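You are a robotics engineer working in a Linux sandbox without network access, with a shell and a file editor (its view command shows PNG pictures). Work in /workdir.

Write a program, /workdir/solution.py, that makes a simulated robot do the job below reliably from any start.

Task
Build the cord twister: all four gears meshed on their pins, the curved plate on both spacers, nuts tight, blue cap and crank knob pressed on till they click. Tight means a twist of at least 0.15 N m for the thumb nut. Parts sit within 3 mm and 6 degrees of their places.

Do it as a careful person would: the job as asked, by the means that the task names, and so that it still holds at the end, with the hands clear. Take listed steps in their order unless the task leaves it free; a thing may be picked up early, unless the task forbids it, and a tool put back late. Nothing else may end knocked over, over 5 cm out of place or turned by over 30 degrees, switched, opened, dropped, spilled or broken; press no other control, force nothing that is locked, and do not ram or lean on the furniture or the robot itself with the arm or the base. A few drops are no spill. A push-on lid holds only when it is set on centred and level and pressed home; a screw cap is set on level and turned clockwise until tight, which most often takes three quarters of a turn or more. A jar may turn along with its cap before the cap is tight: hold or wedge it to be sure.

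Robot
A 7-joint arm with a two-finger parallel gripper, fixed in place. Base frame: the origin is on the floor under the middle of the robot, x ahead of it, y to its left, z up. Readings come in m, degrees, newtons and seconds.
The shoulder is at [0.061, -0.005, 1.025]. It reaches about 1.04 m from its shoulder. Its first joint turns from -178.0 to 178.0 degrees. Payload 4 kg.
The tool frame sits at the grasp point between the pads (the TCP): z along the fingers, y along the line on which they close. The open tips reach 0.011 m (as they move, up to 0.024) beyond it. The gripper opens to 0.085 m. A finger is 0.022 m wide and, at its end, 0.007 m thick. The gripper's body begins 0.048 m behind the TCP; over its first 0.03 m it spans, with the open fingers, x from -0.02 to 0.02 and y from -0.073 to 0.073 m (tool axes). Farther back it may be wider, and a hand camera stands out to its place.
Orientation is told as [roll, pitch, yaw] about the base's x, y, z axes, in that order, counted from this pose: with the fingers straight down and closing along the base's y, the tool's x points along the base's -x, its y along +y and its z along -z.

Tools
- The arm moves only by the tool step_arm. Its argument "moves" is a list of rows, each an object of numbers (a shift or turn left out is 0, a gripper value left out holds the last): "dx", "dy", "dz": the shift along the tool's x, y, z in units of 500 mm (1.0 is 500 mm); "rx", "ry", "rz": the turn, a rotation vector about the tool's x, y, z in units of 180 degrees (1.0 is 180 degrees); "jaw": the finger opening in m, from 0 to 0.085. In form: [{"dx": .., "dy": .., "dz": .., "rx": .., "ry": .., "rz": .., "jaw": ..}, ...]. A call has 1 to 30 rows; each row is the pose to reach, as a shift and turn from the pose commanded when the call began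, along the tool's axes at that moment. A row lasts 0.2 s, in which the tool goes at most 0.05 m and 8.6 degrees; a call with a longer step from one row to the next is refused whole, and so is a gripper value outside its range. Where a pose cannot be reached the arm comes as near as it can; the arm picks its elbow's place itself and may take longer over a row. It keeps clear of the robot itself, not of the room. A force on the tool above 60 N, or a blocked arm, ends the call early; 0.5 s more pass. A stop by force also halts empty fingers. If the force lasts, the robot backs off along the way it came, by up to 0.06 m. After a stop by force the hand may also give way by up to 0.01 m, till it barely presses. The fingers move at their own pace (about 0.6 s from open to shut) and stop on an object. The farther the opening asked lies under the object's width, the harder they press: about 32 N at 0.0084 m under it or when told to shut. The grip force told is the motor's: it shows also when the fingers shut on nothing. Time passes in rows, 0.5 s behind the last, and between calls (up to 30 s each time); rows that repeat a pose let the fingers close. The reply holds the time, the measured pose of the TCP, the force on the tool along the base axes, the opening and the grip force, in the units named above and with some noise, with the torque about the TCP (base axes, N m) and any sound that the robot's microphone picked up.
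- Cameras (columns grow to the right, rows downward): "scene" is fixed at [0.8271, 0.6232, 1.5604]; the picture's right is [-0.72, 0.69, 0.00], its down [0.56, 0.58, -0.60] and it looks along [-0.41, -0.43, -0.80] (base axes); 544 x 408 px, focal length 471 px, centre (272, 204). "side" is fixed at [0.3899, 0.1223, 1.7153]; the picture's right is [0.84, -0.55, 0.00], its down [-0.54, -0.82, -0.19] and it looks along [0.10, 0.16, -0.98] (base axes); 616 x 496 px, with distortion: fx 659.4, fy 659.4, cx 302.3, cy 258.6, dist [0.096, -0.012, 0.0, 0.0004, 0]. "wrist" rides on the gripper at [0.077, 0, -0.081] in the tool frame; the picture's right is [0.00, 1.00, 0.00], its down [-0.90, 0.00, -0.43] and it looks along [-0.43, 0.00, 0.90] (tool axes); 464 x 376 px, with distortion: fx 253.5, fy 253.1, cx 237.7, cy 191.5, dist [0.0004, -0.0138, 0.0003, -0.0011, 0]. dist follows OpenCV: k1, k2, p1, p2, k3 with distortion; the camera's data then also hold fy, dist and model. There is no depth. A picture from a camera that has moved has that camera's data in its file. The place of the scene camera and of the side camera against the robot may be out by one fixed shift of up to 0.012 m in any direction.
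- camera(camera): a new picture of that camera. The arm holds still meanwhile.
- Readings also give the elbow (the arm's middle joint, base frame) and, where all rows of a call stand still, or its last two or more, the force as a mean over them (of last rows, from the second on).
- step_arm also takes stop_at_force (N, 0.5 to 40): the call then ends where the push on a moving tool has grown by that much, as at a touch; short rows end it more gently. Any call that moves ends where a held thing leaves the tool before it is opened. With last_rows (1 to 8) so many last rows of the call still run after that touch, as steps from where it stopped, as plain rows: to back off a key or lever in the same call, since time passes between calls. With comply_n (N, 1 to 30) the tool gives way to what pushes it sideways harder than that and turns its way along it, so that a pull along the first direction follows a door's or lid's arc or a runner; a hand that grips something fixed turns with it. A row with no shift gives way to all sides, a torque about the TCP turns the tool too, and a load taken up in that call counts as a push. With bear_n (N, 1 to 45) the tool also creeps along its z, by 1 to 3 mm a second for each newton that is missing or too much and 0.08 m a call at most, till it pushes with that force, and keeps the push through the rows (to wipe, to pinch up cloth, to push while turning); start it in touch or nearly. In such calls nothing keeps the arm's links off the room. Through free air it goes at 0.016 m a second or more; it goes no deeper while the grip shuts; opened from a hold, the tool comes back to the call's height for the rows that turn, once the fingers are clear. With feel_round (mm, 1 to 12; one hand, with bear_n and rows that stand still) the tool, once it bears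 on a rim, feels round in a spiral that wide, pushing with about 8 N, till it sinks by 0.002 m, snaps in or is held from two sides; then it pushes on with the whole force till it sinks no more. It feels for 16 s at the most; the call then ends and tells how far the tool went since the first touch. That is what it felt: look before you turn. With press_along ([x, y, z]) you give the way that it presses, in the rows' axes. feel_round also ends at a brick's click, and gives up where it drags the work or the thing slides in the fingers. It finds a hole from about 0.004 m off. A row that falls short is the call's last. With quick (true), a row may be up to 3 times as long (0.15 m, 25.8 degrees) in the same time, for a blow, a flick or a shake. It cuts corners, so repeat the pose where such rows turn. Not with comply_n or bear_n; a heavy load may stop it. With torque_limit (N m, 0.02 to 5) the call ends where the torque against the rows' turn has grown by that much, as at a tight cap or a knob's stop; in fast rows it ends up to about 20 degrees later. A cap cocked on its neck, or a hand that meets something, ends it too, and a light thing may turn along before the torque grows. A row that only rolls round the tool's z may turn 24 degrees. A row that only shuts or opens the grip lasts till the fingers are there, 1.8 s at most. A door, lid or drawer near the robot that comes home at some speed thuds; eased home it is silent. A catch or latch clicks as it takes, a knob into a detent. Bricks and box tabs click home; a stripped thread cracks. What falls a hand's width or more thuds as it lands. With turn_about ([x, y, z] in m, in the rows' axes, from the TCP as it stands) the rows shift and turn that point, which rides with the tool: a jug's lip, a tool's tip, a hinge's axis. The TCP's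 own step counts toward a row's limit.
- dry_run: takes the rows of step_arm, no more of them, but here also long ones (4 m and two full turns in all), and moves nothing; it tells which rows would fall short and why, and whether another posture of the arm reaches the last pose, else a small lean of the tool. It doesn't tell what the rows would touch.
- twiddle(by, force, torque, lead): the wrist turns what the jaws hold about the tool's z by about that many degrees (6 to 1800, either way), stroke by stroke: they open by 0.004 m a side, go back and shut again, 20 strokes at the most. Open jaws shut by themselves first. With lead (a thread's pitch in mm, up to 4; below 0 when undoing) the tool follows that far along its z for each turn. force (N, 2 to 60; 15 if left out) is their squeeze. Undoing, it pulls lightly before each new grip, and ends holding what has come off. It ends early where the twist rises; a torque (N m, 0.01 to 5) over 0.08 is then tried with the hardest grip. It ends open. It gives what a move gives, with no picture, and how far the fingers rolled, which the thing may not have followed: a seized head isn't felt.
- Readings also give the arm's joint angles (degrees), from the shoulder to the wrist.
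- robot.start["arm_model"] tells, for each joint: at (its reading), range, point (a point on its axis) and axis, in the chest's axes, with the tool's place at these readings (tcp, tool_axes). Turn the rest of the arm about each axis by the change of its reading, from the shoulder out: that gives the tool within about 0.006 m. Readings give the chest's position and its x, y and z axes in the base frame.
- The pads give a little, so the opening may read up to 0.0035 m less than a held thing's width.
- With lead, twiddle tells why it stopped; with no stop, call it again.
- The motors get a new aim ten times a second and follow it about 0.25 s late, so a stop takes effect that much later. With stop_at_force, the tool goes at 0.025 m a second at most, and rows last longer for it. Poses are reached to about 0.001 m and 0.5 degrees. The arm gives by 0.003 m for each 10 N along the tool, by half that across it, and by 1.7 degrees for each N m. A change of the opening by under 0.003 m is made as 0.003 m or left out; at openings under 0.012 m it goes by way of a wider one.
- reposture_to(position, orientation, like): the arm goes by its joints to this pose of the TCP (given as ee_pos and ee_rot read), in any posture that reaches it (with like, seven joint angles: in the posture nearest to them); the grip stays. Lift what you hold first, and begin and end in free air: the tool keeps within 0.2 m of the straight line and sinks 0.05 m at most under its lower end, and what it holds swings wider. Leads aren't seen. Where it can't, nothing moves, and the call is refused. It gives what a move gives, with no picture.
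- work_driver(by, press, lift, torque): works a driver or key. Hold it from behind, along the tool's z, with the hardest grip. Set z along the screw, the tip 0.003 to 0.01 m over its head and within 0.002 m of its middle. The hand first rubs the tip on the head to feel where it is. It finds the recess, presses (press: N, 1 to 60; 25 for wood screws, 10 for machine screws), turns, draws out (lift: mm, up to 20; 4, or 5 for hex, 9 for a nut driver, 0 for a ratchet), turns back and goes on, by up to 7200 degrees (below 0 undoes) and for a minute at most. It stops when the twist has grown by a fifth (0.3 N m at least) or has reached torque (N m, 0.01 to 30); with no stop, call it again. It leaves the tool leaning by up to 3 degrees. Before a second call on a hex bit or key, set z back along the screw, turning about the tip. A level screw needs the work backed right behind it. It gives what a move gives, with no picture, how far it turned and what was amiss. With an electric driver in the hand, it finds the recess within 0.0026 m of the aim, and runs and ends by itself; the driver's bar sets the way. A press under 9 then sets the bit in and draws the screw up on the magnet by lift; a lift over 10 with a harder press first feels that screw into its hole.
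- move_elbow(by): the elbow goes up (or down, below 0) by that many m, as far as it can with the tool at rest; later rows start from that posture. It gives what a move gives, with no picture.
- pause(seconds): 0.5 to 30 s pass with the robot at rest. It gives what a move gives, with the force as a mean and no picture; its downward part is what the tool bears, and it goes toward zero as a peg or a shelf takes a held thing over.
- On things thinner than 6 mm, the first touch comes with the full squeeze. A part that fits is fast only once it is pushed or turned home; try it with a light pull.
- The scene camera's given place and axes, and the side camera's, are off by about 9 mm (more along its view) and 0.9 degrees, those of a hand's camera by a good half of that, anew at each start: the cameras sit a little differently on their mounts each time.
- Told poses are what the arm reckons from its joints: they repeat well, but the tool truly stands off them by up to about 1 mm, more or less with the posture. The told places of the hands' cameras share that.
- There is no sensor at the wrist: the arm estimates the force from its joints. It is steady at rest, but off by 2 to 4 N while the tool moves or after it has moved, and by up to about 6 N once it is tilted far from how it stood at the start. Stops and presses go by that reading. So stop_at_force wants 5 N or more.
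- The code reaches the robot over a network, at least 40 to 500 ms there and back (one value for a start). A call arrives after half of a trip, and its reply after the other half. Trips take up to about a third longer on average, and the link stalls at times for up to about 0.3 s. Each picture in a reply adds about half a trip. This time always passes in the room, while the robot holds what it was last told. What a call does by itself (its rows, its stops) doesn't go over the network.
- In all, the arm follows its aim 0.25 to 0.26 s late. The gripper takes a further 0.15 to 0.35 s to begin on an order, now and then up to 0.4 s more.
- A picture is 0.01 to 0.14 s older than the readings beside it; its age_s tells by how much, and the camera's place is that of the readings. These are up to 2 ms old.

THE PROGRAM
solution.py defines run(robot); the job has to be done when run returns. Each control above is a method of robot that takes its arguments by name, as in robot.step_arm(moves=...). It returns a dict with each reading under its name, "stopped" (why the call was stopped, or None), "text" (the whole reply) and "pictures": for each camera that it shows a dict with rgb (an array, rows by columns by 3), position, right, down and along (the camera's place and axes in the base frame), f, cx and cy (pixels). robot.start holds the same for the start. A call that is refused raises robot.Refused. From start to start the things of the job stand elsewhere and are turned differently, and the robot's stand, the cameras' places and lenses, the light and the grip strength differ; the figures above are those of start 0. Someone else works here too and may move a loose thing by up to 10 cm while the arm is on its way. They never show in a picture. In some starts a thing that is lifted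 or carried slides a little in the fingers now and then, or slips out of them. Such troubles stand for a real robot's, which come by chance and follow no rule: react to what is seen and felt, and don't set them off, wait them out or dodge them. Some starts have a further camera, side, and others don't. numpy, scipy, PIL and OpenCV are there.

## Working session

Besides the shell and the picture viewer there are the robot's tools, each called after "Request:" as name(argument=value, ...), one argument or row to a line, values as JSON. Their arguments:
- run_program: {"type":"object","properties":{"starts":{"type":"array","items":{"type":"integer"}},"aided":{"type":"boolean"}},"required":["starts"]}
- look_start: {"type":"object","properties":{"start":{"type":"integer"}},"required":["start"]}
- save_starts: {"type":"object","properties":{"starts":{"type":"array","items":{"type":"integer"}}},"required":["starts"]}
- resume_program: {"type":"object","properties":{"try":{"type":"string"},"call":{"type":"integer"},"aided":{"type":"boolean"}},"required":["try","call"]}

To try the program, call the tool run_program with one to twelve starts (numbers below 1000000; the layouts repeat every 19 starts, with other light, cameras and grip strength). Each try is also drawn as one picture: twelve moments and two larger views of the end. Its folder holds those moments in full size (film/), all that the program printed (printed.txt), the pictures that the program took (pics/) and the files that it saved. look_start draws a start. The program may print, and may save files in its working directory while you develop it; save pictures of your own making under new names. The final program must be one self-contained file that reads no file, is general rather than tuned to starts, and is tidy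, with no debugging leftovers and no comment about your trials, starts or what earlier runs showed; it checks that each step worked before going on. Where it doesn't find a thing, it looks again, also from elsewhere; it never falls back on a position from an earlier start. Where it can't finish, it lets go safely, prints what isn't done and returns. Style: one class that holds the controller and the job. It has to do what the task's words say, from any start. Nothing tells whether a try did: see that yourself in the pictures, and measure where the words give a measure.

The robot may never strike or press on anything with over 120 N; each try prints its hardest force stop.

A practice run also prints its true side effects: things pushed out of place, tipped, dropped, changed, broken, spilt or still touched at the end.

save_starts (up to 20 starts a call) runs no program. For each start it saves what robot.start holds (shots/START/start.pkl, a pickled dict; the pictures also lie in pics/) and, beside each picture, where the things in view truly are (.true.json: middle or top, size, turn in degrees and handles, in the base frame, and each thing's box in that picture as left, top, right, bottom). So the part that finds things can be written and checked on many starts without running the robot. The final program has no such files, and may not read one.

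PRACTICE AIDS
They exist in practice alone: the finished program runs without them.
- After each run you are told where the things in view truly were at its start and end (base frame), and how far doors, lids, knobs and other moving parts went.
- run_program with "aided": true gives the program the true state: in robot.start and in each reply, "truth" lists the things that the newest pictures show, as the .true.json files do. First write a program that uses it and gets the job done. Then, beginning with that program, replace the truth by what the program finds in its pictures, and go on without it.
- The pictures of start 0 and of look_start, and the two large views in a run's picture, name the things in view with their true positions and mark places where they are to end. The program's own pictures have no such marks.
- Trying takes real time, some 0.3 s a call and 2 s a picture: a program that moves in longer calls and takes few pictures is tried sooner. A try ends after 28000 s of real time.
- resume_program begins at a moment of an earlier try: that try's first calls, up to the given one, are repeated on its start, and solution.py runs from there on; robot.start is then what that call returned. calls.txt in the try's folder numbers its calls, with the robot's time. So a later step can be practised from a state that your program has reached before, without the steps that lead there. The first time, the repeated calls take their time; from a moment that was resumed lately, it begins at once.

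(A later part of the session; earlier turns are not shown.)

Request:
run_program(
  starts=[318,230,241,339,320,304,337,356,375,321,322,324],
  aided=true,
)

```text
start 318: the program ran to its end; ended at 1260 s after 683 calls; force stops 0; side effects: none; picture: runs/026_start318/film.png
truly, at the start (base frame, m): twister base middle [0.592, 0.328, 0.788], turned -46.0 degrees; big red gear middle [0.464, 0.433, 0.773], turned -100.0 degrees; white hook gear middle [0.732, 0.057, 0.773], turned 19.0 degrees; white hook gear middle [0.84, 0.134, 0.773], turned 91.0 degrees; white hook gear middle [0.664, 0.415, 0.778], turned -4.0 degrees; black spacer middle [0.3, 0.432, 0.757], turned 80.0 degrees; black spacer middle [0.49, 0.29, 0.766], turned -145.0 degrees; curved keeper plate middle [0.748, 0.201, 0.77], turned -136.0 degrees; thumb nut middle [0.673, 0.247, 0.766], turned -2.0 degrees; thumb nut middle [0.662, 0.137, 0.766], turned 85.0 degrees; blue hub cap middle [0.517, 0.538, 0.766], turned 158.0 degrees; crank knob middle [0.339, 0.477, 0.758], turned 71.0 degrees
truly, at the end (base frame, m): twister base middle [0.592, 0.328, 0.788], turned -46.0 degrees; big red gear middle [0.584, 0.32, 0.796], turned -125.0 degrees; white hook gear middle [0.621, 0.356, 0.805], turned -71.0 degrees; white hook gear middle [0.669, 0.274, 0.778], turned -33.0 degrees; white hook gear middle [0.636, 0.319, 0.805], turned -80.0 degrees; black spacer middle [0.3, 0.432, 0.757], turned 80.0 degrees; black spacer middle [0.491, 0.29, 0.766], turned -145.0 degrees; curved keeper plate middle [0.748, 0.201, 0.77], turned -136.0 degrees; thumb nut middle [0.673, 0.247, 0.766], turned -2.0 degrees; thumb nut middle [0.662, 0.137, 0.766], turned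 85.0 degrees; blue hub cap middle [0.517, 0.538, 0.766], turned 158.0 degrees; crank knob middle [0.339, 0.477, 0.758], turned 71.0 degrees; winder crank middle [0.746, 0.422, 0.837], turned to 0.0 degrees (shut 0.0, open 360.0); grey felt board middle [0.587, 0.324, 0.76], turned -46.0 degrees; counter key middle [0.649, 0.483, 0.807], slid to -0.0 (shut 0.0, open 0.005); number wheel middle [0.63, 0.495, 0.777], turned to -0.0 degrees (shut 0.0, open 360.0)
truly, parts that move: counter key slides from 0 (shut) to 5 (open) mm: -0 at the start, -0 to -0 on the way, -0 at the end; number wheel turns from 0 (shut) to 360 (open) degrees: -0 at the start, -0 to -0 on the way, -0 at the end; winder crank turns from 0 (shut) to 360 (open) degrees: 0 at the start, 0 to 0 on the way, 0 at the end; yellow weft row slides from 0 (shut) to 90 (open) mm: 60 at the start, 60 to 60 on the way, 60 at the end; winder spindle turns from 0 (shut) to 360 (open) degrees: 0 at the start, 0 to 0 on the way, 0 at the end; kitchen scale tare button slides from 0 (shut) to 2 (open) mm: -0 at the start, -0 to -0 on the way, -0 at the end
white hook gear: the white hook gear slipped out of the fingers
white hook gear: the white hook gear isn't where it was
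white hook gear: no white hook gear was found that can be taken
white hook gear: the white hook gear isn't where it was
white hook gear: the fingers missed the white hook gear
white hook gear: the fingers missed the white hook gear
white hook gear: the fingers missed the white hook gear
white hook gear: no white hook gear was found that can be taken
white hook gear: the fingers missed the white hook gear
white hook gear: the fingers missed the white hook gear
white hook gear: the fingers missed the white hook gear
Not done, as the white hook gear couldn't be fitted. Still to be fitted: white hook gear, black spacer, black spacer, curved plate, thumb nut, thumb nut, blue hub cap, crank knob.

start 230: the program ran to its end; ended at 1201 s after 485 calls; force stops 0; side effects: none; picture: runs/026_start230/film.png
truly, at the start (base frame, m): twister base middle [0.525, 0.383, 0.788], turned -45.0 degrees; big red gear middle [0.272, 0.564, 0.764], turned 40.0 degrees; white hook gear middle [0.675, 0.363, 0.782], turned 138.0 degrees; white hook gear middle [0.332, 0.419, 0.782], turned -134.0 degrees; white hook gear middle [0.61, 0.458, 0.778], turned 162.0 degrees; black spacer middle [0.382, 0.659, 0.757], turned 25.0 degrees; black spacer middle [0.34, 0.628, 0.757], turned -172.0 degrees; curved keeper plate middle [0.682, 0.258, 0.77], turned -135.0 degrees; thumb nut middle [0.755, 0.19, 0.757], turned 75.0 degrees; thumb nut middle [0.655, 0.148, 0.761], turned -8.0 degrees; blue hub cap middle [0.421, 0.537, 0.766], turned 159.0 degrees; crank knob middle [0.547, 0.493, 0.765], turned 47.0 degrees; grey felt board middle [0.52, 0.378, 0.76], turned -45.0 degrees
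truly, at the end (base frame, m): twister base middle [0.524, 0.383, 0.788], turned -45.0 degrees; big red gear middle [0.516, 0.375, 0.796], turned -135.0 degrees; white hook gear middle [0.567, 0.375, 0.805], turned -129.0 degrees; white hook gear middle [0.516, 0.427, 0.805], turned 71.0 degrees; white hook gear middle [0.552, 0.411, 0.805], turned 132.0 degrees; black spacer middle [0.475, 0.411, 0.788], turned 52.0 degrees; black spacer middle [0.551, 0.335, 0.788], turned -25.0 degrees; curved keeper plate middle [0.534, 0.393, 0.798], turned -45.0 degrees; thumb nut middle [0.552, 0.335, 0.808], turned 69.0 degrees; thumb nut middle [0.476, 0.411, 0.808], turned 121.0 degrees; blue hub cap middle [0.516, 0.375, 0.818], turned 134.0 degrees; crank knob middle [0.498, 0.358, 0.813], turned -117.0 degrees; grey felt board middle [0.519, 0.379, 0.76], turned -45.0 degrees; winder crank middle [0.676, 0.492, 0.837], turned to 0.0 degrees (shut 0.0, open 360.0); counter key middle [0.578, 0.553, 0.807], slid to -0.0 (shut 0.0, open 0.005); number wheel middle [0.56, 0.566, 0.777], turned to -0.0 degrees (shut 0.0, open 360.0)
truly, parts that move: counter key slides from 0 (shut) to 5 (open) mm: -0 at the start, -0 to -0 on the way, -0 at the end; number wheel turns from 0 (shut) to 360 (open) degrees: -0 at the start, -0 to -0 on the way, -0 at the end; winder crank turns from 0 (shut) to 360 (open) degrees: 0 at the start, 0 to 0 on the way, 0 at the end; yellow weft row slides from 0 (shut) to 90 (open) mm: 60 at the start, 60 to 60 on the way, 60 at the end; winder spindle turns from 0 (shut) to 360 (open) degrees: 0 at the start, 0 to 0 on the way, 0 at the end; kitchen scale tare button slides from 0 (shut) to 2 (open) mm: -0 at the start, -0 to -0 on the way,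 -0 at the end
The cord twister is built.

start 241: the program ran to its end; ended at 1123 s after 524 calls; force stops 0; side effects: none; picture: runs/026_start241/film.png
truly, at the start (base frame, m): twister base middle [0.544, 0.359, 0.788], turned -136.0 degrees; big red gear middle [0.499, 0.569, 0.77], turned 116.0 degrees; white hook gear middle [0.689, 0.301, 0.782], turned -45.0 degrees; white hook gear middle [0.646, 0.132, 0.782], turned 59.0 degrees; white hook gear middle [0.573, 0.21, 0.782], turned -124.0 degrees; black spacer middle [0.599, 0.288, 0.766], turned 35.0 degrees; black spacer middle [0.408, 0.322, 0.758], turned 138.0 degrees; curved keeper plate middle [0.718, 0.223, 0.77], turned -135.0 degrees; thumb nut middle [0.483, 0.25, 0.758], turned 14.0 degrees; thumb nut middle [0.783, 0.134, 0.757], turned -64.0 degrees; blue hub cap middle [0.36, 0.401, 0.766], turned 180.0 degrees; crank knob middle [0.336, 0.524, 0.759], turned -179.0 degrees; sponge middle [0.056, 0.75, 0.766]
truly, at the end (base frame, m): twister base middle [0.544, 0.36, 0.788], turned -136.0 degrees; big red gear middle [0.536, 0.368, 0.796], turned 145.0 degrees; white hook gear middle [0.536, 0.317, 0.805], turned -63.0 degrees; white hook gear middle [0.572, 0.331, 0.805], turned -161.0 degrees; white hook gear middle [0.587, 0.368, 0.805], turned 173.0 degrees; black spacer middle [0.496, 0.333, 0.788], turned -31.0 degrees; black spacer middle [0.573, 0.408, 0.788], turned 13.0 degrees; curved keeper plate middle [0.554, 0.35, 0.798], turned -136.0 degrees; thumb nut middle [0.572, 0.408, 0.808], turned 123.0 degrees; thumb nut middle [0.495, 0.333, 0.808], turned 73.0 degrees; blue hub cap middle [0.536, 0.368, 0.818], turned 83.0 degrees; crank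 knob middle [0.516, 0.382, 0.813], turned 154.0 degrees; grey felt board middle [0.555, 0.343, 0.76], turned -45.0 degrees; counter key middle [0.614, 0.518, 0.807], slid to -0.0 (shut 0.0, open 0.005); winder crank middle [0.711, 0.457, 0.837], turned to 0.0 degrees (shut 0.0, open 360.0); number wheel middle [0.595, 0.531, 0.777], turned to -0.0 degrees (shut 0.0, open 360.0)
truly, parts that move: counter key slides from 0 (shut) to 5 (open) mm: -0 at the start, -0 to -0 on the way, -0 at the end; number wheel turns from 0 (shut) to 360 (open) degrees: -0 at the start, -0 to -0 on the way, -0 at the end; winder crank turns from 0 (shut) to 360 (open) degrees: 0 at the start, 0 to 0 on the way, 0 at the end; yellow weft row slides from 0 (shut) to 90 (open) mm: 60 at the start, 60 to 60 on the way, 60 at the end; winder spindle turns from 0 (shut) to 360 (open) degrees: 0 at the start, 0 to 0 on the way, 0 at the end; kitchen scale tare button slides from 0 (shut) to 2 (open) mm: -0 at the start, -0 to -0 on the way, -0 at the end
The cord twister is built.

start 339: the program ran to its end; ended at 1286 s after 657 calls; force stops 0; side effects: none; picture: runs/026_start339/film.png
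truly, at the start (base frame, m): twister base middle [0.489, 0.419, 0.788], turned -45.0 degrees; big red gear middle [0.193, 0.555, 0.764], turned -100.0 degrees; white hook gear middle [0.62, 0.121, 0.773], turned -79.0 degrees; white hook gear middle [0.313, 0.465, 0.782], turned 18.0 degrees; white hook gear middle [0.44, 0.285, 0.777], turned 132.0 degrees; black spacer middle [0.425, 0.571, 0.766], turned 113.0 degrees; black spacer middle [0.575, 0.458, 0.766], turned 3.0 degrees; curved keeper plate middle [0.647, 0.294, 0.77], turned -135.0 degrees; thumb nut middle [0.735, 0.246, 0.757], turned 75.0 degrees; thumb nut middle [0.59, 0.198, 0.766], turned -45.0 degrees; blue hub cap middle [0.535, 0.497, 0.766], turned -124.0 degrees; crank knob middle [0.482, 0.576, 0.762], turned 9.0 degrees; grey felt board middle [0.484, 0.414, 0.76], turned -45.0 degrees
truly, at the end (base frame, m): twister base middle [0.49, 0.418, 0.788], turned -45.0 degrees; big red gear middle [0.482, 0.41, 0.796], turned -131.0 degrees; white hook gear middle [0.518, 0.446, 0.805], turned -159.0 degrees; white hook gear middle [0.534, 0.41, 0.805], turned 119.0 degrees; white hook gear middle [0.481, 0.461, 0.805], turned 138.0 degrees; black spacer middle [0.517, 0.369, 0.788], turned 170.0 degrees; black spacer middle [0.442, 0.445, 0.788], turned -67.0 degrees; curved keeper plate middle [0.5, 0.427, 0.798], turned -45.0 degrees; thumb nut middle [0.441, 0.445, 0.808], turned -118.0 degrees; thumb nut middle [0.518, 0.369, 0.808], turned -104.0 degrees; blue hub cap middle [0.482, 0.409, 0.818], turned -158.0 degrees; crank knob middle [0.466, 0.391, 0.813], turned -128.0 degrees; grey felt board middle [0.485, 0.414, 0.76], turned -45.0 degrees; winder crank middle [0.64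, 0.528, 0.837], turned to 0.0 degrees (shut 0.0, open 360.0); counter key middle [0.543, 0.589, 0.807], slid to -0.0 (shut 0.0, open 0.005); number wheel middle [0.524, 0.601, 0.777], turned to 0.0 degrees (shut 0.0, open 360.0)
truly, parts that move: counter key slides from 0 (shut) to 5 (open) mm: -0 at the start, -0 to -0 on the way, -0 at the end; number wheel turns from 0 (shut) to 360 (open) degrees: 0 at the start, 0 to 0 on the way, 0 at the end; winder crank turns from 0 (shut) to 360 (open) degrees: 0 at the start, 0 to 0 on the way, 0 at the end; yellow weft row slides from 0 (shut) to 90 (open) mm: 60 at the start, 60 to 60 on the way, 60 at the end; winder spindle turns from 0 (shut) to 360 (open) degrees: 0 at the start, 0 to 0 on the way, 0 at the end; kitchen scale tare button slides from 0 (shut) to 2 (open) mm: -0 at the start, -0 to -0 on the way, -0 at the end
white hook gear: no white hook gear was found that can be taken
white hook gear: no white hook gear was found that can be taken
crank knob: the crank knob isn't where it was
The cord twister is built.

start 320: the program ran to its end; ended at 1368 s after 549 calls; force stops 0; side effects: none; picture: runs/026_start320/film.png
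truly, at the start (base frame, m): twister base middle [0.489, 0.419, 0.788], turned -45.0 degrees; big red gear middle [0.193, 0.555, 0.764], turned -100.0 degrees; white hook gear middle [0.62, 0.12, 0.773], turned -79.0 degrees; white hook gear middle [0.313, 0.465, 0.782], turned 18.0 degrees; white hook gear middle [0.44, 0.284, 0.777], turned 132.0 degrees; black spacer middle [0.425, 0.571, 0.766], turned 113.0 degrees; black spacer middle [0.575, 0.457, 0.766], turned 3.0 degrees; curved keeper plate middle [0.647, 0.293, 0.77], turned -135.0 degrees; thumb nut middle [0.735, 0.246, 0.757], turned 75.0 degrees; thumb nut middle [0.59, 0.198, 0.766], turned -45.0 degrees; blue hub cap middle [0.535, 0.497, 0.766], turned -124.0 degrees; crank knob middle [0.482, 0.576, 0.762], turned 9.0 degrees
truly, at the end (base frame, m): twister base middle [0.489, 0.419, 0.788], turned -45.0 degrees; big red gear middle [0.48, 0.41, 0.796], turned -133.0 degrees; white hook gear middle [0.517, 0.447, 0.805], turned -117.0 degrees; white hook gear middle [0.48, 0.462, 0.805], turned 144.0 degrees; white hook gear middle [0.532, 0.411, 0.805], turned 125.0 degrees; black spacer middle [0.516, 0.37, 0.788], turned -124.0 degrees; black spacer middle [0.44, 0.446, 0.788], turned -86.0 degrees; curved keeper plate middle [0.498, 0.428, 0.798], turned -45.0 degrees; thumb nut middle [0.44, 0.446, 0.808], turned -50.0 degrees; thumb nut middle [0.516, 0.37, 0.808], turned 46.0 degrees; blue hub cap middle [0.48, 0.41, 0.818], turned -119.0 degrees; crank knob middle [0.464, 0.392, 0.813], turned -126.0 degrees; grey felt board middle [0.484, 0.414, 0.76], turned -45.0 degrees; winder crank middle [0.641, 0.527, 0.837], turned to 0.0 degrees (shut 0.0, open 360.0); counter key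 middle [0.543, 0.588, 0.807], slid to -0.0 (shut 0.0, open 0.005); number wheel middle [0.525, 0.601, 0.777], turned to 0.0 degrees (shut 0.0, open 360.0)
truly, parts that move: counter key slides from 0 (shut) to 5 (open) mm: -0 at the start, -0 to -0 on the way, -0 at the end; number wheel turns from 0 (shut) to 360 (open) degrees: 0 at the start, 0 to 0 on the way, 0 at the end; winder crank turns from 0 (shut) to 360 (open) degrees: 0 at the start, 0 to 0 on the way, 0 at the end; yellow weft row slides from 0 (shut) to 90 (open) mm: 60 at the start, 60 to 60 on the way, 60 at the end; winder spindle turns from 0 (shut) to 360 (open) degrees: 0 at the start, 0 to 0 on the way, 0 at the end; kitchen scale tare button slides from 0 (shut) to 2 (open) mm: -0 at the start, -0 to -0 on the way, -0 at the end
big red gear: the fingers missed the big red gear
The cord twister is built.

start 304: the program ran to its end; ended at 1137 s after 515 calls; force stops 0; side effects: none; picture: runs/026_start304/film.png
truly, at the start (base frame, m): twister base middle [0.525, 0.383, 0.788], turned -45.0 degrees; big red gear middle [0.442, 0.601, 0.773], turned -62.0 degrees; white hook gear middle [0.614, 0.304, 0.782], turned 165.0 degrees; white hook gear middle [0.738, 0.176, 0.773], turned -89.0 degrees; white hook gear middle [0.472, 0.259, 0.778], turned -40.0 degrees; black spacer middle [0.66, 0.4, 0.757], turned -173.0 degrees; black spacer middle [0.416, 0.482, 0.766], turned 80.0 degrees; curved keeper plate middle [0.682, 0.258, 0.77], turned -135.0 degrees; thumb nut middle [0.351, 0.382, 0.758], turned -17.0 degrees; thumb nut middle [0.56, 0.204, 0.766], turned -58.0 degrees; blue hub cap middle [0.295, 0.455, 0.766], turned -131.0 degrees;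 crank knob middle [0.528, 0.539, 0.758], turned 61.0 degrees
truly, at the end (base frame, m): twister base middle [0.525, 0.381, 0.788], turned -45.0 degrees; big red gear middle [0.517, 0.373, 0.796], turned -134.0 degrees; white hook gear middle [0.553, 0.41, 0.805], turned 64.0 degrees; white hook gear middle [0.569, 0.373, 0.805], turned 19.0 degrees; white hook gear middle [0.517, 0.425, 0.805], turned -34.0 degrees; black spacer middle [0.554, 0.333, 0.788], turned 103.0 degrees; black spacer middle [0.477, 0.408, 0.788], turned -177.0 degrees; curved keeper plate middle [0.535, 0.391, 0.798], turned -45.0 degrees; thumb nut middle [0.477, 0.409, 0.808], turned -61.0 degrees; thumb nut middle [0.554, 0.333, 0.808], turned -136.0 degrees; blue hub cap middle [0.517, 0.373, 0.818], turned -127.0 degrees; crank knob middle [0.5, 0.355, 0.813], turned -139.0 degrees; grey felt board middle [0.52, 0.378, 0.76], turned -45.0 degrees; winder crank middle [0.676, 0.492, 0.837], turned to 0.0 degrees (shut 0.0, open 360.0); counter key middle [0.578, 0.553, 0.807], slid to -0.0 (shut 0.0, open 0.005); number wheel middle [0.56, 0.566, 0.777], turned to -0.0 degrees (shut 0.0, open 360.0)
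truly, parts that move: counter key slides from 0 (shut) to 5 (open) mm: -0 at the start, -0 to -0 on the way, -0 at the end; number wheel turns from 0 (shut) to 360 (open) degrees: -0 at the start, -0 to -0 on the way, -0 at the end; winder crank turns from 0 (shut) to 360 (open) degrees: 0 at the start, 0 to 0 on the way, 0 at the end; yellow weft row slides from 0 (shut) to 90 (open) mm: 60 at the start, 60 to 60 on the way, 60 at the end; winder spindle turns from 0 (shut) to 360 (open) degrees: 0 at the start, 0 to 0 on the way, 0 at the end; kitchen scale tare button slides from 0 (shut) to 2 (open) mm: -0 at the start, -0 to -0 on the way, -0 at the end
The cord twister is built.

start 337: the program ran to its end; ended at 1051 s after 483 calls; force stops 0; side effects: none; picture: runs/026_start337/film.png
truly, at the start (base frame, m): twister base middle [0.592, 0.328, 0.788], turned -46.0 degrees; big red gear middle [0.464, 0.433, 0.773], turned -100.0 degrees; white hook gear middle [0.732, 0.057, 0.773], turned 19.0 degrees; white hook gear middle [0.84, 0.134, 0.773], turned 91.0 degrees; white hook gear middle [0.664, 0.415, 0.778], turned -4.0 degrees; black spacer middle [0.3, 0.432, 0.757], turned 80.0 degrees; black spacer middle [0.49, 0.29, 0.766], turned -145.0 degrees; curved keeper plate middle [0.748, 0.201, 0.77], turned -136.0 degrees; thumb nut middle [0.673, 0.247, 0.766], turned -2.0 degrees; thumb nut middle [0.662, 0.137, 0.766], turned 85.0 degrees; blue hub cap middle [0.517, 0.538, 0.766], turned 158.0 degrees; crank knob middle [0.339, 0.477, 0.758], turned 71.0 degrees; grey felt board middle [0.587, 0.324, 0.76], turned -46.0 degrees
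truly, at the end (base frame, m): twister base middle [0.592, 0.328, 0.788], turned -46.0 degrees; big red gear middle [0.584, 0.32, 0.796], turned -133.0 degrees; white hook gear middle [0.584, 0.371, 0.805], turned 68.0 degrees; white hook gear middle [0.621, 0.356, 0.805], turned 131.0 degrees; white hook gear middle [0.636, 0.319, 0.805], turned -60.0 degrees; black spacer middle [0.619, 0.279, 0.788], turned 58.0 degrees; black spacer middle [0.544, 0.356, 0.788], turned -52.0 degrees; curved keeper plate middle [0.602, 0.337, 0.798], turned -46.0 degrees; thumb nut middle [0.544, 0.356, 0.808], turned 161.0 degrees; thumb nut middle [0.619, 0.279, 0.808], turned -93.0 degrees; blue hub cap middle [0.584, 0.319, 0.818], turned 131.0 degrees; crank knob middle [0.567, 0.302, 0.813], turned 147.0 degrees; grey felt board middle [0.588, 0.323, 0.76], turned -46.0 degrees; counter key middle [0.649, 0.483, 0.807], slid to -0.0 (shut 0.0, open 0.005); winder crank middle [0.746, 0.422, 0.837], turned to 0.0 degrees (shut 0.0, open 360.0); number wheel middle [0.63, 0.495, 0.777], turned to -0.0 degrees (shut 0.0, open 360.0)
truly, parts that move: counter key slides from 0 (shut) to 5 (open) mm: -0 at the start, -0 to -0 on the way, -0 at the end; number wheel turns from 0 (shut) to 360 (open) degrees: -0 at the start, -0 to -0 on the way, -0 at the end; winder crank turns from 0 (shut) to 360 (open) degrees: 0 at the start, 0 to 0 on the way, 0 at the end; winder spindle turns from 0 (shut) to 360 (open) degrees: 0 at the start, 0 to 0 on the way, 0 at the end; kitchen scale tare button slides from 0 (shut) to 2 (open) mm: -0 at the start, -0 to -0 on the way, -0 at the end; yellow weft row slides from 0 (shut) to 90 (open) mm: 60 at the start, 60 to 60 on the way, 60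 at the end
The cord twister is built.

start 356: the program ran to its end; ended at 1177 s after 489 calls; force stops 0; side effects: none; picture: runs/026_start356/film.png
truly, at the start (base frame, m): twister base middle [0.592, 0.328, 0.788], turned -46.0 degrees; big red gear middle [0.464, 0.433, 0.773], turned -100.0 degrees; white hook gear middle [0.732, 0.057, 0.773], turned 19.0 degrees; white hook gear middle [0.84, 0.134, 0.773], turned 91.0 degrees; white hook gear middle [0.664, 0.415, 0.778], turned -4.0 degrees; black spacer middle [0.3, 0.432, 0.757], turned 80.0 degrees; black spacer middle [0.49, 0.29, 0.766], turned -145.0 degrees; curved keeper plate middle [0.748, 0.201, 0.77], turned -136.0 degrees; thumb nut middle [0.673, 0.247, 0.766], turned -2.0 degrees; thumb nut middle [0.662, 0.137, 0.766], turned 85.0 degrees; blue hub cap middle [0.517, 0.538, 0.766], turned 158.0 degrees; crank knob middle [0.339, 0.477, 0.758], turned 71.0 degrees; grey felt board middle [0.587, 0.324, 0.76], turned -46.0 degrees
truly, at the end (base frame, m): twister base middle [0.592, 0.329, 0.788], turned -46.0 degrees; big red gear middle [0.584, 0.321, 0.796], turned -137.0 degrees; white hook gear middle [0.585, 0.372, 0.805], turned 72.0 degrees; white hook gear middle [0.621, 0.357, 0.805], turned 100.0 degrees; white hook gear middle [0.635, 0.32, 0.805], turned -54.0 degrees; black spacer middle [0.544, 0.358, 0.788], turned 67.0 degrees; black spacer middle [0.619, 0.28, 0.788], turned -72.0 degrees; curved keeper plate middle [0.602, 0.338, 0.798], turned -46.0 degrees; thumb nut middle [0.619, 0.28, 0.808], turned 161.0 degrees; thumb nut middle [0.544, 0.358, 0.808], turned 2.0 degrees; blue hub cap middle [0.583, 0.321, 0.818], turned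 141.0 degrees; crank knob middle [0.566, 0.304, 0.813], turned -126.0 degrees; grey felt board middle [0.587, 0.324, 0.76], turned -46.0 degrees; counter key middle [0.649, 0.483, 0.807], slid to -0.0 (shut 0.0, open 0.005); winder crank middle [0.746, 0.422, 0.837], turned to 0.0 degrees (shut 0.0, open 360.0); number wheel middle [0.63, 0.495, 0.777], turned to -0.0 degrees (shut 0.0, open 360.0)
truly, parts that move: counter key slides from 0 (shut) to 5 (open) mm: -0 at the start, -0 to -0 on the way, -0 at the end; number wheel turns from 0 (shut) to 360 (open) degrees: -0 at the start, -0 to -0 on the way, -0 at the end; winder crank turns from 0 (shut) to 360 (open) degrees: 0 at the start, 0 to 0 on the way, 0 at the end; winder spindle turns from 0 (shut) to 360 (open) degrees: 0 at the start, 0 to 0 on the way, 0 at the end; kitchen scale tare button slides from 0 (shut) to 2 (open) mm: -0 at the start, -0 to -0 on the way, -0 at the end; yellow weft row slides from 0 (shut) to 90 (open) mm: 60 at the start, 60 to 60 on the way, 60 at the end
The cord twister is built.

start 375: the program ran to its end; ended at 1143 s after 527 calls; force stops 0; side effects: none; picture: runs/026_start375/film.png
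truly, at the start (base frame, m): twister base middle [0.592, 0.328, 0.788], turned -46.0 degrees; big red gear middle [0.464, 0.433, 0.773], turned -100.0 degrees; white hook gear middle [0.732, 0.057, 0.773], turned 19.0 degrees; white hook gear middle [0.84, 0.134, 0.773], turned 91.0 degrees; white hook gear middle [0.664, 0.415, 0.778], turned -4.0 degrees; black spacer middle [0.301, 0.432, 0.757], turned 80.0 degrees; black spacer middle [0.491, 0.289, 0.766], turned -145.0 degrees; curved keeper plate middle [0.748, 0.201, 0.77], turned -136.0 degrees; thumb nut middle [0.673, 0.246, 0.766], turned -2.0 degrees; thumb nut middle [0.662, 0.137, 0.766], turned 85.0 degrees; blue hub cap middle [0.517, 0.538, 0.766], turned 158.0 degrees; crank knob middle [0.339, 0.477, 0.758], turned 71.0 degrees
truly, at the end (base frame, m): twister base middle [0.593, 0.328, 0.788], turned -46.0 degrees; big red gear middle [0.584, 0.32, 0.796], turned -136.0 degrees; white hook gear middle [0.585, 0.371, 0.805], turned 71.0 degrees; white hook gear middle [0.621, 0.355, 0.805], turned 171.0 degrees; white hook gear middle [0.636, 0.319, 0.805], turned -57.0 degrees; black spacer middle [0.62, 0.279, 0.788], turned 114.0 degrees; black spacer middle [0.545, 0.356, 0.788], turned 40.0 degrees; curved keeper plate middle [0.603, 0.337, 0.798], turned -46.0 degrees; thumb nut middle [0.544, 0.356, 0.808], turned 33.0 degrees; thumb nut middle [0.62, 0.279, 0.808], turned 76.0 degrees; blue hub cap middle [0.584, 0.32, 0.818], turned -177.0 degrees; crank knob middle [0.567, 0.303, 0.813], turned -134.0 degrees; grey felt board middle [0.588, 0.323, 0.76], turned -46.0 degrees; counter key middle [0.649, 0.482, 0.807], slid to -0.0 (shut 0.0, open 0.005); winder crank middle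 [0.747, 0.421, 0.837], turned to 0.0 degrees (shut 0.0, open 360.0); number wheel middle [0.631, 0.495, 0.777], turned to -0.0 degrees (shut 0.0, open 360.0)
truly, parts that move: counter key slides from 0 (shut) to 5 (open) mm: -0 at the start, -0 to -0 on the way, -0 at the end; number wheel turns from 0 (shut) to 360 (open) degrees: -0 at the start, -0 to -0 on the way, -0 at the end; winder crank turns from 0 (shut) to 360 (open) degrees: 0 at the start, 0 to 0 on the way, 0 at the end; winder spindle turns from 0 (shut) to 360 (open) degrees: 0 at the start, 0 to 0 on the way, 0 at the end; kitchen scale tare button slides from 0 (shut) to 2 (open) mm: -0 at the start, -0 to -0 on the way, -0 at the end; yellow weft row slides from 0 (shut) to 90 (open) mm: 60 at the start, 60 to 60 on the way, 60 at the end
big red gear: the big red gear isn't where it was
The cord twister is built.

start 321: the program ran to its end; ended at 1298 s after 607 calls; force stops 0; side effects: none; picture: runs/026_start321/film.png
truly, at the start (base frame, m): twister base middle [0.582, 0.166, 0.788], turned -177.0 degrees; big red gear middle [0.615, 0.285, 0.773], turned 90.0 degrees; white hook gear middle [0.659, 0.052, 0.782], turned 138.0 degrees; white hook gear middle [0.571, 0.056, 0.782], turned -30.0 degrees; white hook gear middle [0.461, 0.026, 0.777], turned 54.0 degrees; black spacer middle [0.495, 0.338, 0.766], turned -170.0 degrees; black spacer middle [0.555, 0.429, 0.757], turned -109.0 degrees; curved keeper plate middle [0.613, -0.06, 0.77], turned -180.0 degrees; thumb nut middle [0.491, 0.264, 0.766], turned -122.0 degrees; thumb nut middle [0.696, -0.157, 0.757], turned -44.0 degrees; blue hub cap middle [0.684, 0.38, 0.766], turned 17.0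 degrees; crank knob middle [0.582, 0.388, 0.767], turned 98.0 degrees; grey felt board middle [0.581, 0.14, 0.76], turned -90.0 degrees; winder crank middle [0.776, 0.12, 0.837], turned to 0.0 degrees (shut 0.0, open 360.0); folded calico middle [0.774, -0.33, 0.755], its own corners [[0.711, -0.238, 0.753], [0.709, -0.418, 0.754], [0.715, -0.42, 0.759], [0.714, -0.24, 0.759]], 54% lying open
truly, at the end (base frame, m): twister base middle [0.583, 0.166, 0.788], turned -178.0 degrees; big red gear middle [0.583, 0.178, 0.796], turned 108.0 degrees; white hook gear middle [0.547, 0.14, 0.805], turned 57.0 degrees; white hook gear middle [0.584, 0.126, 0.805], turned 139.0 degrees; white hook gear middle [0.62, 0.143, 0.805], turned 41.0 degrees; black spacer middle [0.529, 0.179, 0.788], turned -168.0 degrees; black spacer middle [0.636, 0.183, 0.788], turned -107.0 degrees; curved keeper plate middle [0.584, 0.153, 0.798], turned -178.0 degrees; thumb nut middle [0.528, 0.179, 0.808], turned 134.0 degrees; thumb nut middle [0.636, 0.183, 0.808], turned -63.0 degrees; blue hub cap middle [0.582, 0.178, 0.818], turned 67.0 degrees; crank knob middle [0.575, 0.201, 0.813], turned -47.0 degrees; grey felt board middle [0.582, 0.14, 0.76], turned -90.0 degrees; counter key middle [0.75, 0.232, 0.807], slid to -0.0 (shut 0.0, open 0.005); number wheel middle [0.746, 0.254, 0.777], turned to -0.0 degrees (shut 0.0, open 360.0); row counter middle [0.75, 0.25, 0.775], turned -90.0 degrees
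truly, parts that move: winder crank turns from 0 (shut) to 360 (open) degrees: 0 at the start, 0 to 0 on the way, 0 at the end; counter key slides from 0 (shut) to 5 (open) mm: -0 at the start, -0 to -0 on the way, -0 at the end; number wheel turns from 0 (shut) to 360 (open) degrees: -0 at the start, -0 to -0 on the way, -0 at the end; yellow weft row slides from 0 (shut) to 90 (open) mm: 60 at the start, 60 to 60 on the way, 60 at the end; winder spindle turns from 0 (shut) to 360 (open) degrees: 0 at the start, 0 to 0 on the way, 0 at the end
blue hub cap: the blue hub cap slid in the fingers
blue hub cap: the blue hub cap didn't find its place
The cord twister is built.

start 322: the program ran to its end; ended at 1287 s after 671 calls; force stops 0; side effects: none; picture: runs/026_start322/film.png
truly, at the start (base frame, m): twister base middle [0.528, 0.313, 0.788], turned -44.0 degrees; big red gear middle [0.451, 0.485, 0.773], turned -41.0 degrees; white hook gear middle [0.657, 0.346, 0.778], turned 142.0 degrees; white hook gear middle [0.46, 0.233, 0.782], turned 67.0 degrees; white hook gear middle [0.52, 0.146, 0.778], turned 154.0 degrees; black spacer middle [0.351, 0.373, 0.766], turned -43.0 degrees; black spacer middle [0.267, 0.452, 0.757], turned -15.0 degrees; curved keeper plate middle [0.688, 0.19, 0.77], turned -134.0 degrees; thumb nut middle [0.617, 0.381, 0.762], turned -45.0 degrees; thumb nut middle [0.424, 0.283, 0.766], turned -75.0 degrees; blue hub cap middle [0.298, 0.548, 0.757], turned -33.0 degrees; crank knob middle [0.43, 0.659, 0.759], turned -99.0 degrees; grey felt board middle [0.523, 0.308, 0.76], turned -44.0 degrees
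truly, at the end (base frame, m): twister base middle [0.529, 0.312, 0.788], turned -44.0 degrees; big red gear middle [0.521, 0.304, 0.796], turned -133.0 degrees; white hook gear middle [0.573, 0.304, 0.805], turned -125.0 degrees; white hook gear middle [0.52, 0.355, 0.805], turned 108.0 degrees; white hook gear middle [0.557, 0.34, 0.805], turned 171.0 degrees; black spacer middle [0.557, 0.264, 0.788], turned -78.0 degrees; black spacer middle [0.48, 0.339, 0.788], turned 64.0 degrees; curved keeper plate middle [0.539, 0.322, 0.798], turned -44.0 degrees; thumb nut middle [0.48, 0.339, 0.808], turned -108.0 degrees; thumb nut middle [0.558, 0.264, 0.808], turned 10.0 degrees; blue hub cap middle [0.521, 0.304, 0.818], turned -70.0 degrees; crank knob middle [0.504, 0.286, 0.813], turned -88.0 degrees; grey felt board middle [0.524, 0.308, 0.76], turned -44.0 degrees; winder crank middle [0.676, 0.422, 0.837], turned to 0.0 degrees (shut 0.0, open 360.0); counter key middle [0.578, 0.482, 0.807], slid to -0.0 (shut 0.0, open 0.005); number wheel middle [0.56, 0.495, 0.777], turned to -0.0 degrees (shut 0.0, open 360.0)
truly, parts that move: counter key slides from 0 (shut) to 5 (open) mm: -0 at the start, -0 to -0 on the way, -0 at the end; number wheel turns from 0 (shut) to 360 (open) degrees: -0 at the start, -0 to -0 on the way, -0 at the end; winder crank turns from 0 (shut) to 360 (open) degrees: 0 at the start, 0 to 0 on the way, 0 at the end; winder spindle turns from 0 (shut) to 360 (open) degrees: 0 at the start, 0 to 0 on the way, 0 at the end; kitchen scale tare button slides from 0 (shut) to 2 (open) mm: -0 at the start, -0 to -0 on the way, -0 at the end
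thumb nut: the thumb nut is no longer there
blue hub cap: the blue hub cap slipped out of the fingers
The cord twister is built.

start 324: the program ran to its end; ended at 1244 s after 606 calls; force stops 0; side effects: none; picture: runs/026_start324/film.png
truly, at the start (base frame, m): twister base middle [0.525, 0.383, 0.788], turned -45.0 degrees; big red gear middle [0.409, 0.491, 0.773], turned 16.0 degrees; white hook gear middle [0.461, 0.29, 0.782], turned -55.0 degrees; white hook gear middle [0.572, 0.202, 0.782], turned -33.0 degrees; white hook gear middle [0.748, 0.169, 0.773], turned -139.0 degrees; black spacer middle [0.246, 0.506, 0.757], turned 12.0 degrees; black spacer middle [0.377, 0.651, 0.757], turned -154.0 degrees; curved keeper plate middle [0.682, 0.258, 0.77], turned -135.0 degrees; thumb nut middle [0.642, 0.129, 0.762], turned 46.0 degrees; thumb nut middle [0.595, 0.462, 0.761], turned -30.0 degrees; blue hub cap middle [0.351, 0.437, 0.766], turned 71.0 degrees; crank knob middle [0.433, 0.35, 0.767], turned 63.0 degrees; grey felt board middle [0.52, 0.379, 0.76], turned -45.0 degrees
truly, at the end (base frame, m): twister base middle [0.525, 0.383, 0.788], turned -45.0 degrees; big red gear middle [0.516, 0.374, 0.796], turned -133.0 degrees; white hook gear middle [0.516, 0.426, 0.805], turned -2.0 degrees; white hook gear middle [0.553, 0.411, 0.805], turned -46.0 degrees; white hook gear middle [0.568, 0.375, 0.805], turned -18.0 degrees; black spacer middle [0.552, 0.334, 0.788], turned 12.0 degrees; black spacer middle [0.476, 0.411, 0.788], turned 119.0 degrees; curved keeper plate middle [0.534, 0.392, 0.798], turned -45.0 degrees; thumb nut middle [0.552, 0.334, 0.808], turned 135.0 degrees; thumb nut middle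 [0.476, 0.411, 0.808], turned 101.0 degrees; blue hub cap middle [0.516, 0.374, 0.818], turned 37.0 degrees; crank knob middle [0.499, 0.357, 0.813], turned 168.0 degrees; grey felt board middle [0.52, 0.378, 0.76], turned -45.0 degrees; winder crank middle [0.676, 0.492, 0.837], turned to 0.0 degrees (shut 0.0, open 360.0); counter key middle [0.578, 0.553, 0.807], slid to -0.0 (shut 0.0, open 0.005); number wheel middle [0.56, 0.566, 0.777], turned to -0.0 degrees (shut 0.0, open 360.0)
truly, parts that move: counter key slides from 0 (shut) to 5 (open) mm: -0 at the start, -0 to -0 on the way, -0 at the end; number wheel turns from 0 (shut) to 360 (open) degrees: -0 at the start, -0 to -0 on the way, -0 at the end; winder crank turns from 0 (shut) to 360 (open) degrees: 0 at the start, 0 to 0 on the way, 0 at the end; yellow weft row slides from 0 (shut) to 90 (open) mm: 60 at the start, 60 to 60 on the way, 60 at the end; winder spindle turns from 0 (shut) to 360 (open) degrees: 0 at the start, 0 to 0 on the way, 0 at the end; kitchen scale tare button slides from 0 (shut) to 2 (open) mm: -0 at the start, -0 to -0 on the way, -0 at the end
black spacer: the fingers missed the black spacer
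The cord twister is built.
```

```bash
cd /workdir && grep -nE "STEP|RECOVER|slip|missed|where it|no white" runs/026_start318/log.txt | head -60; cat dev/hl.sh dev/lg.sh
```

```text
22:c38 t53 ==== STEP big red gear 0 real 270
59:c71 t136 ==== STEP white hook gear 0 real 407
78:c90 t173 #### RECOVER 1
107:c132 t252 #### RECOVER 2
171:c204 t384 ==== STEP white hook gear 1 real 844
210:c240 t438 ==== STEP white hook gear 2 real 937
244:c285 t509 #### RECOVER 1
273:c327 t585 #### RECOVER 2
311:c377 t684 #### RECOVER 3
350:c428 t783 #### RECOVER 4
389:c479 t879 #### RECOVER 5
420:c523 t961 #### RECOVER 6
458:c573 t1055 #### RECOVER 7
502:c631 t1162 #### RECOVER 8
#!/bin/bash
/workdir/dev/lg.sh $1 $2 $3 ${4:-150} | grep -v ' \. \| gap [0-9-]*\.[0-9] \['
#!/bin/bash
# lg.sh run from to
awk -v a=$2 -v b=$3 '{c=substr($1,2)+0; if(c>=a&&c<=b) print}' /workdir/runs/$1/log.txt | sed 's/  */ /g; s/<fit<do_step.*z\(-\?[0-9]\)/ z\1/; s/<fit<do_[a-z<]*//; s/<fit[a-z<_]*//; s/, /,/g; s/stopped in row \([0-9]*\): the force on the tool changed.*/STOP\1/' | cut -c1-${4:-150}
```

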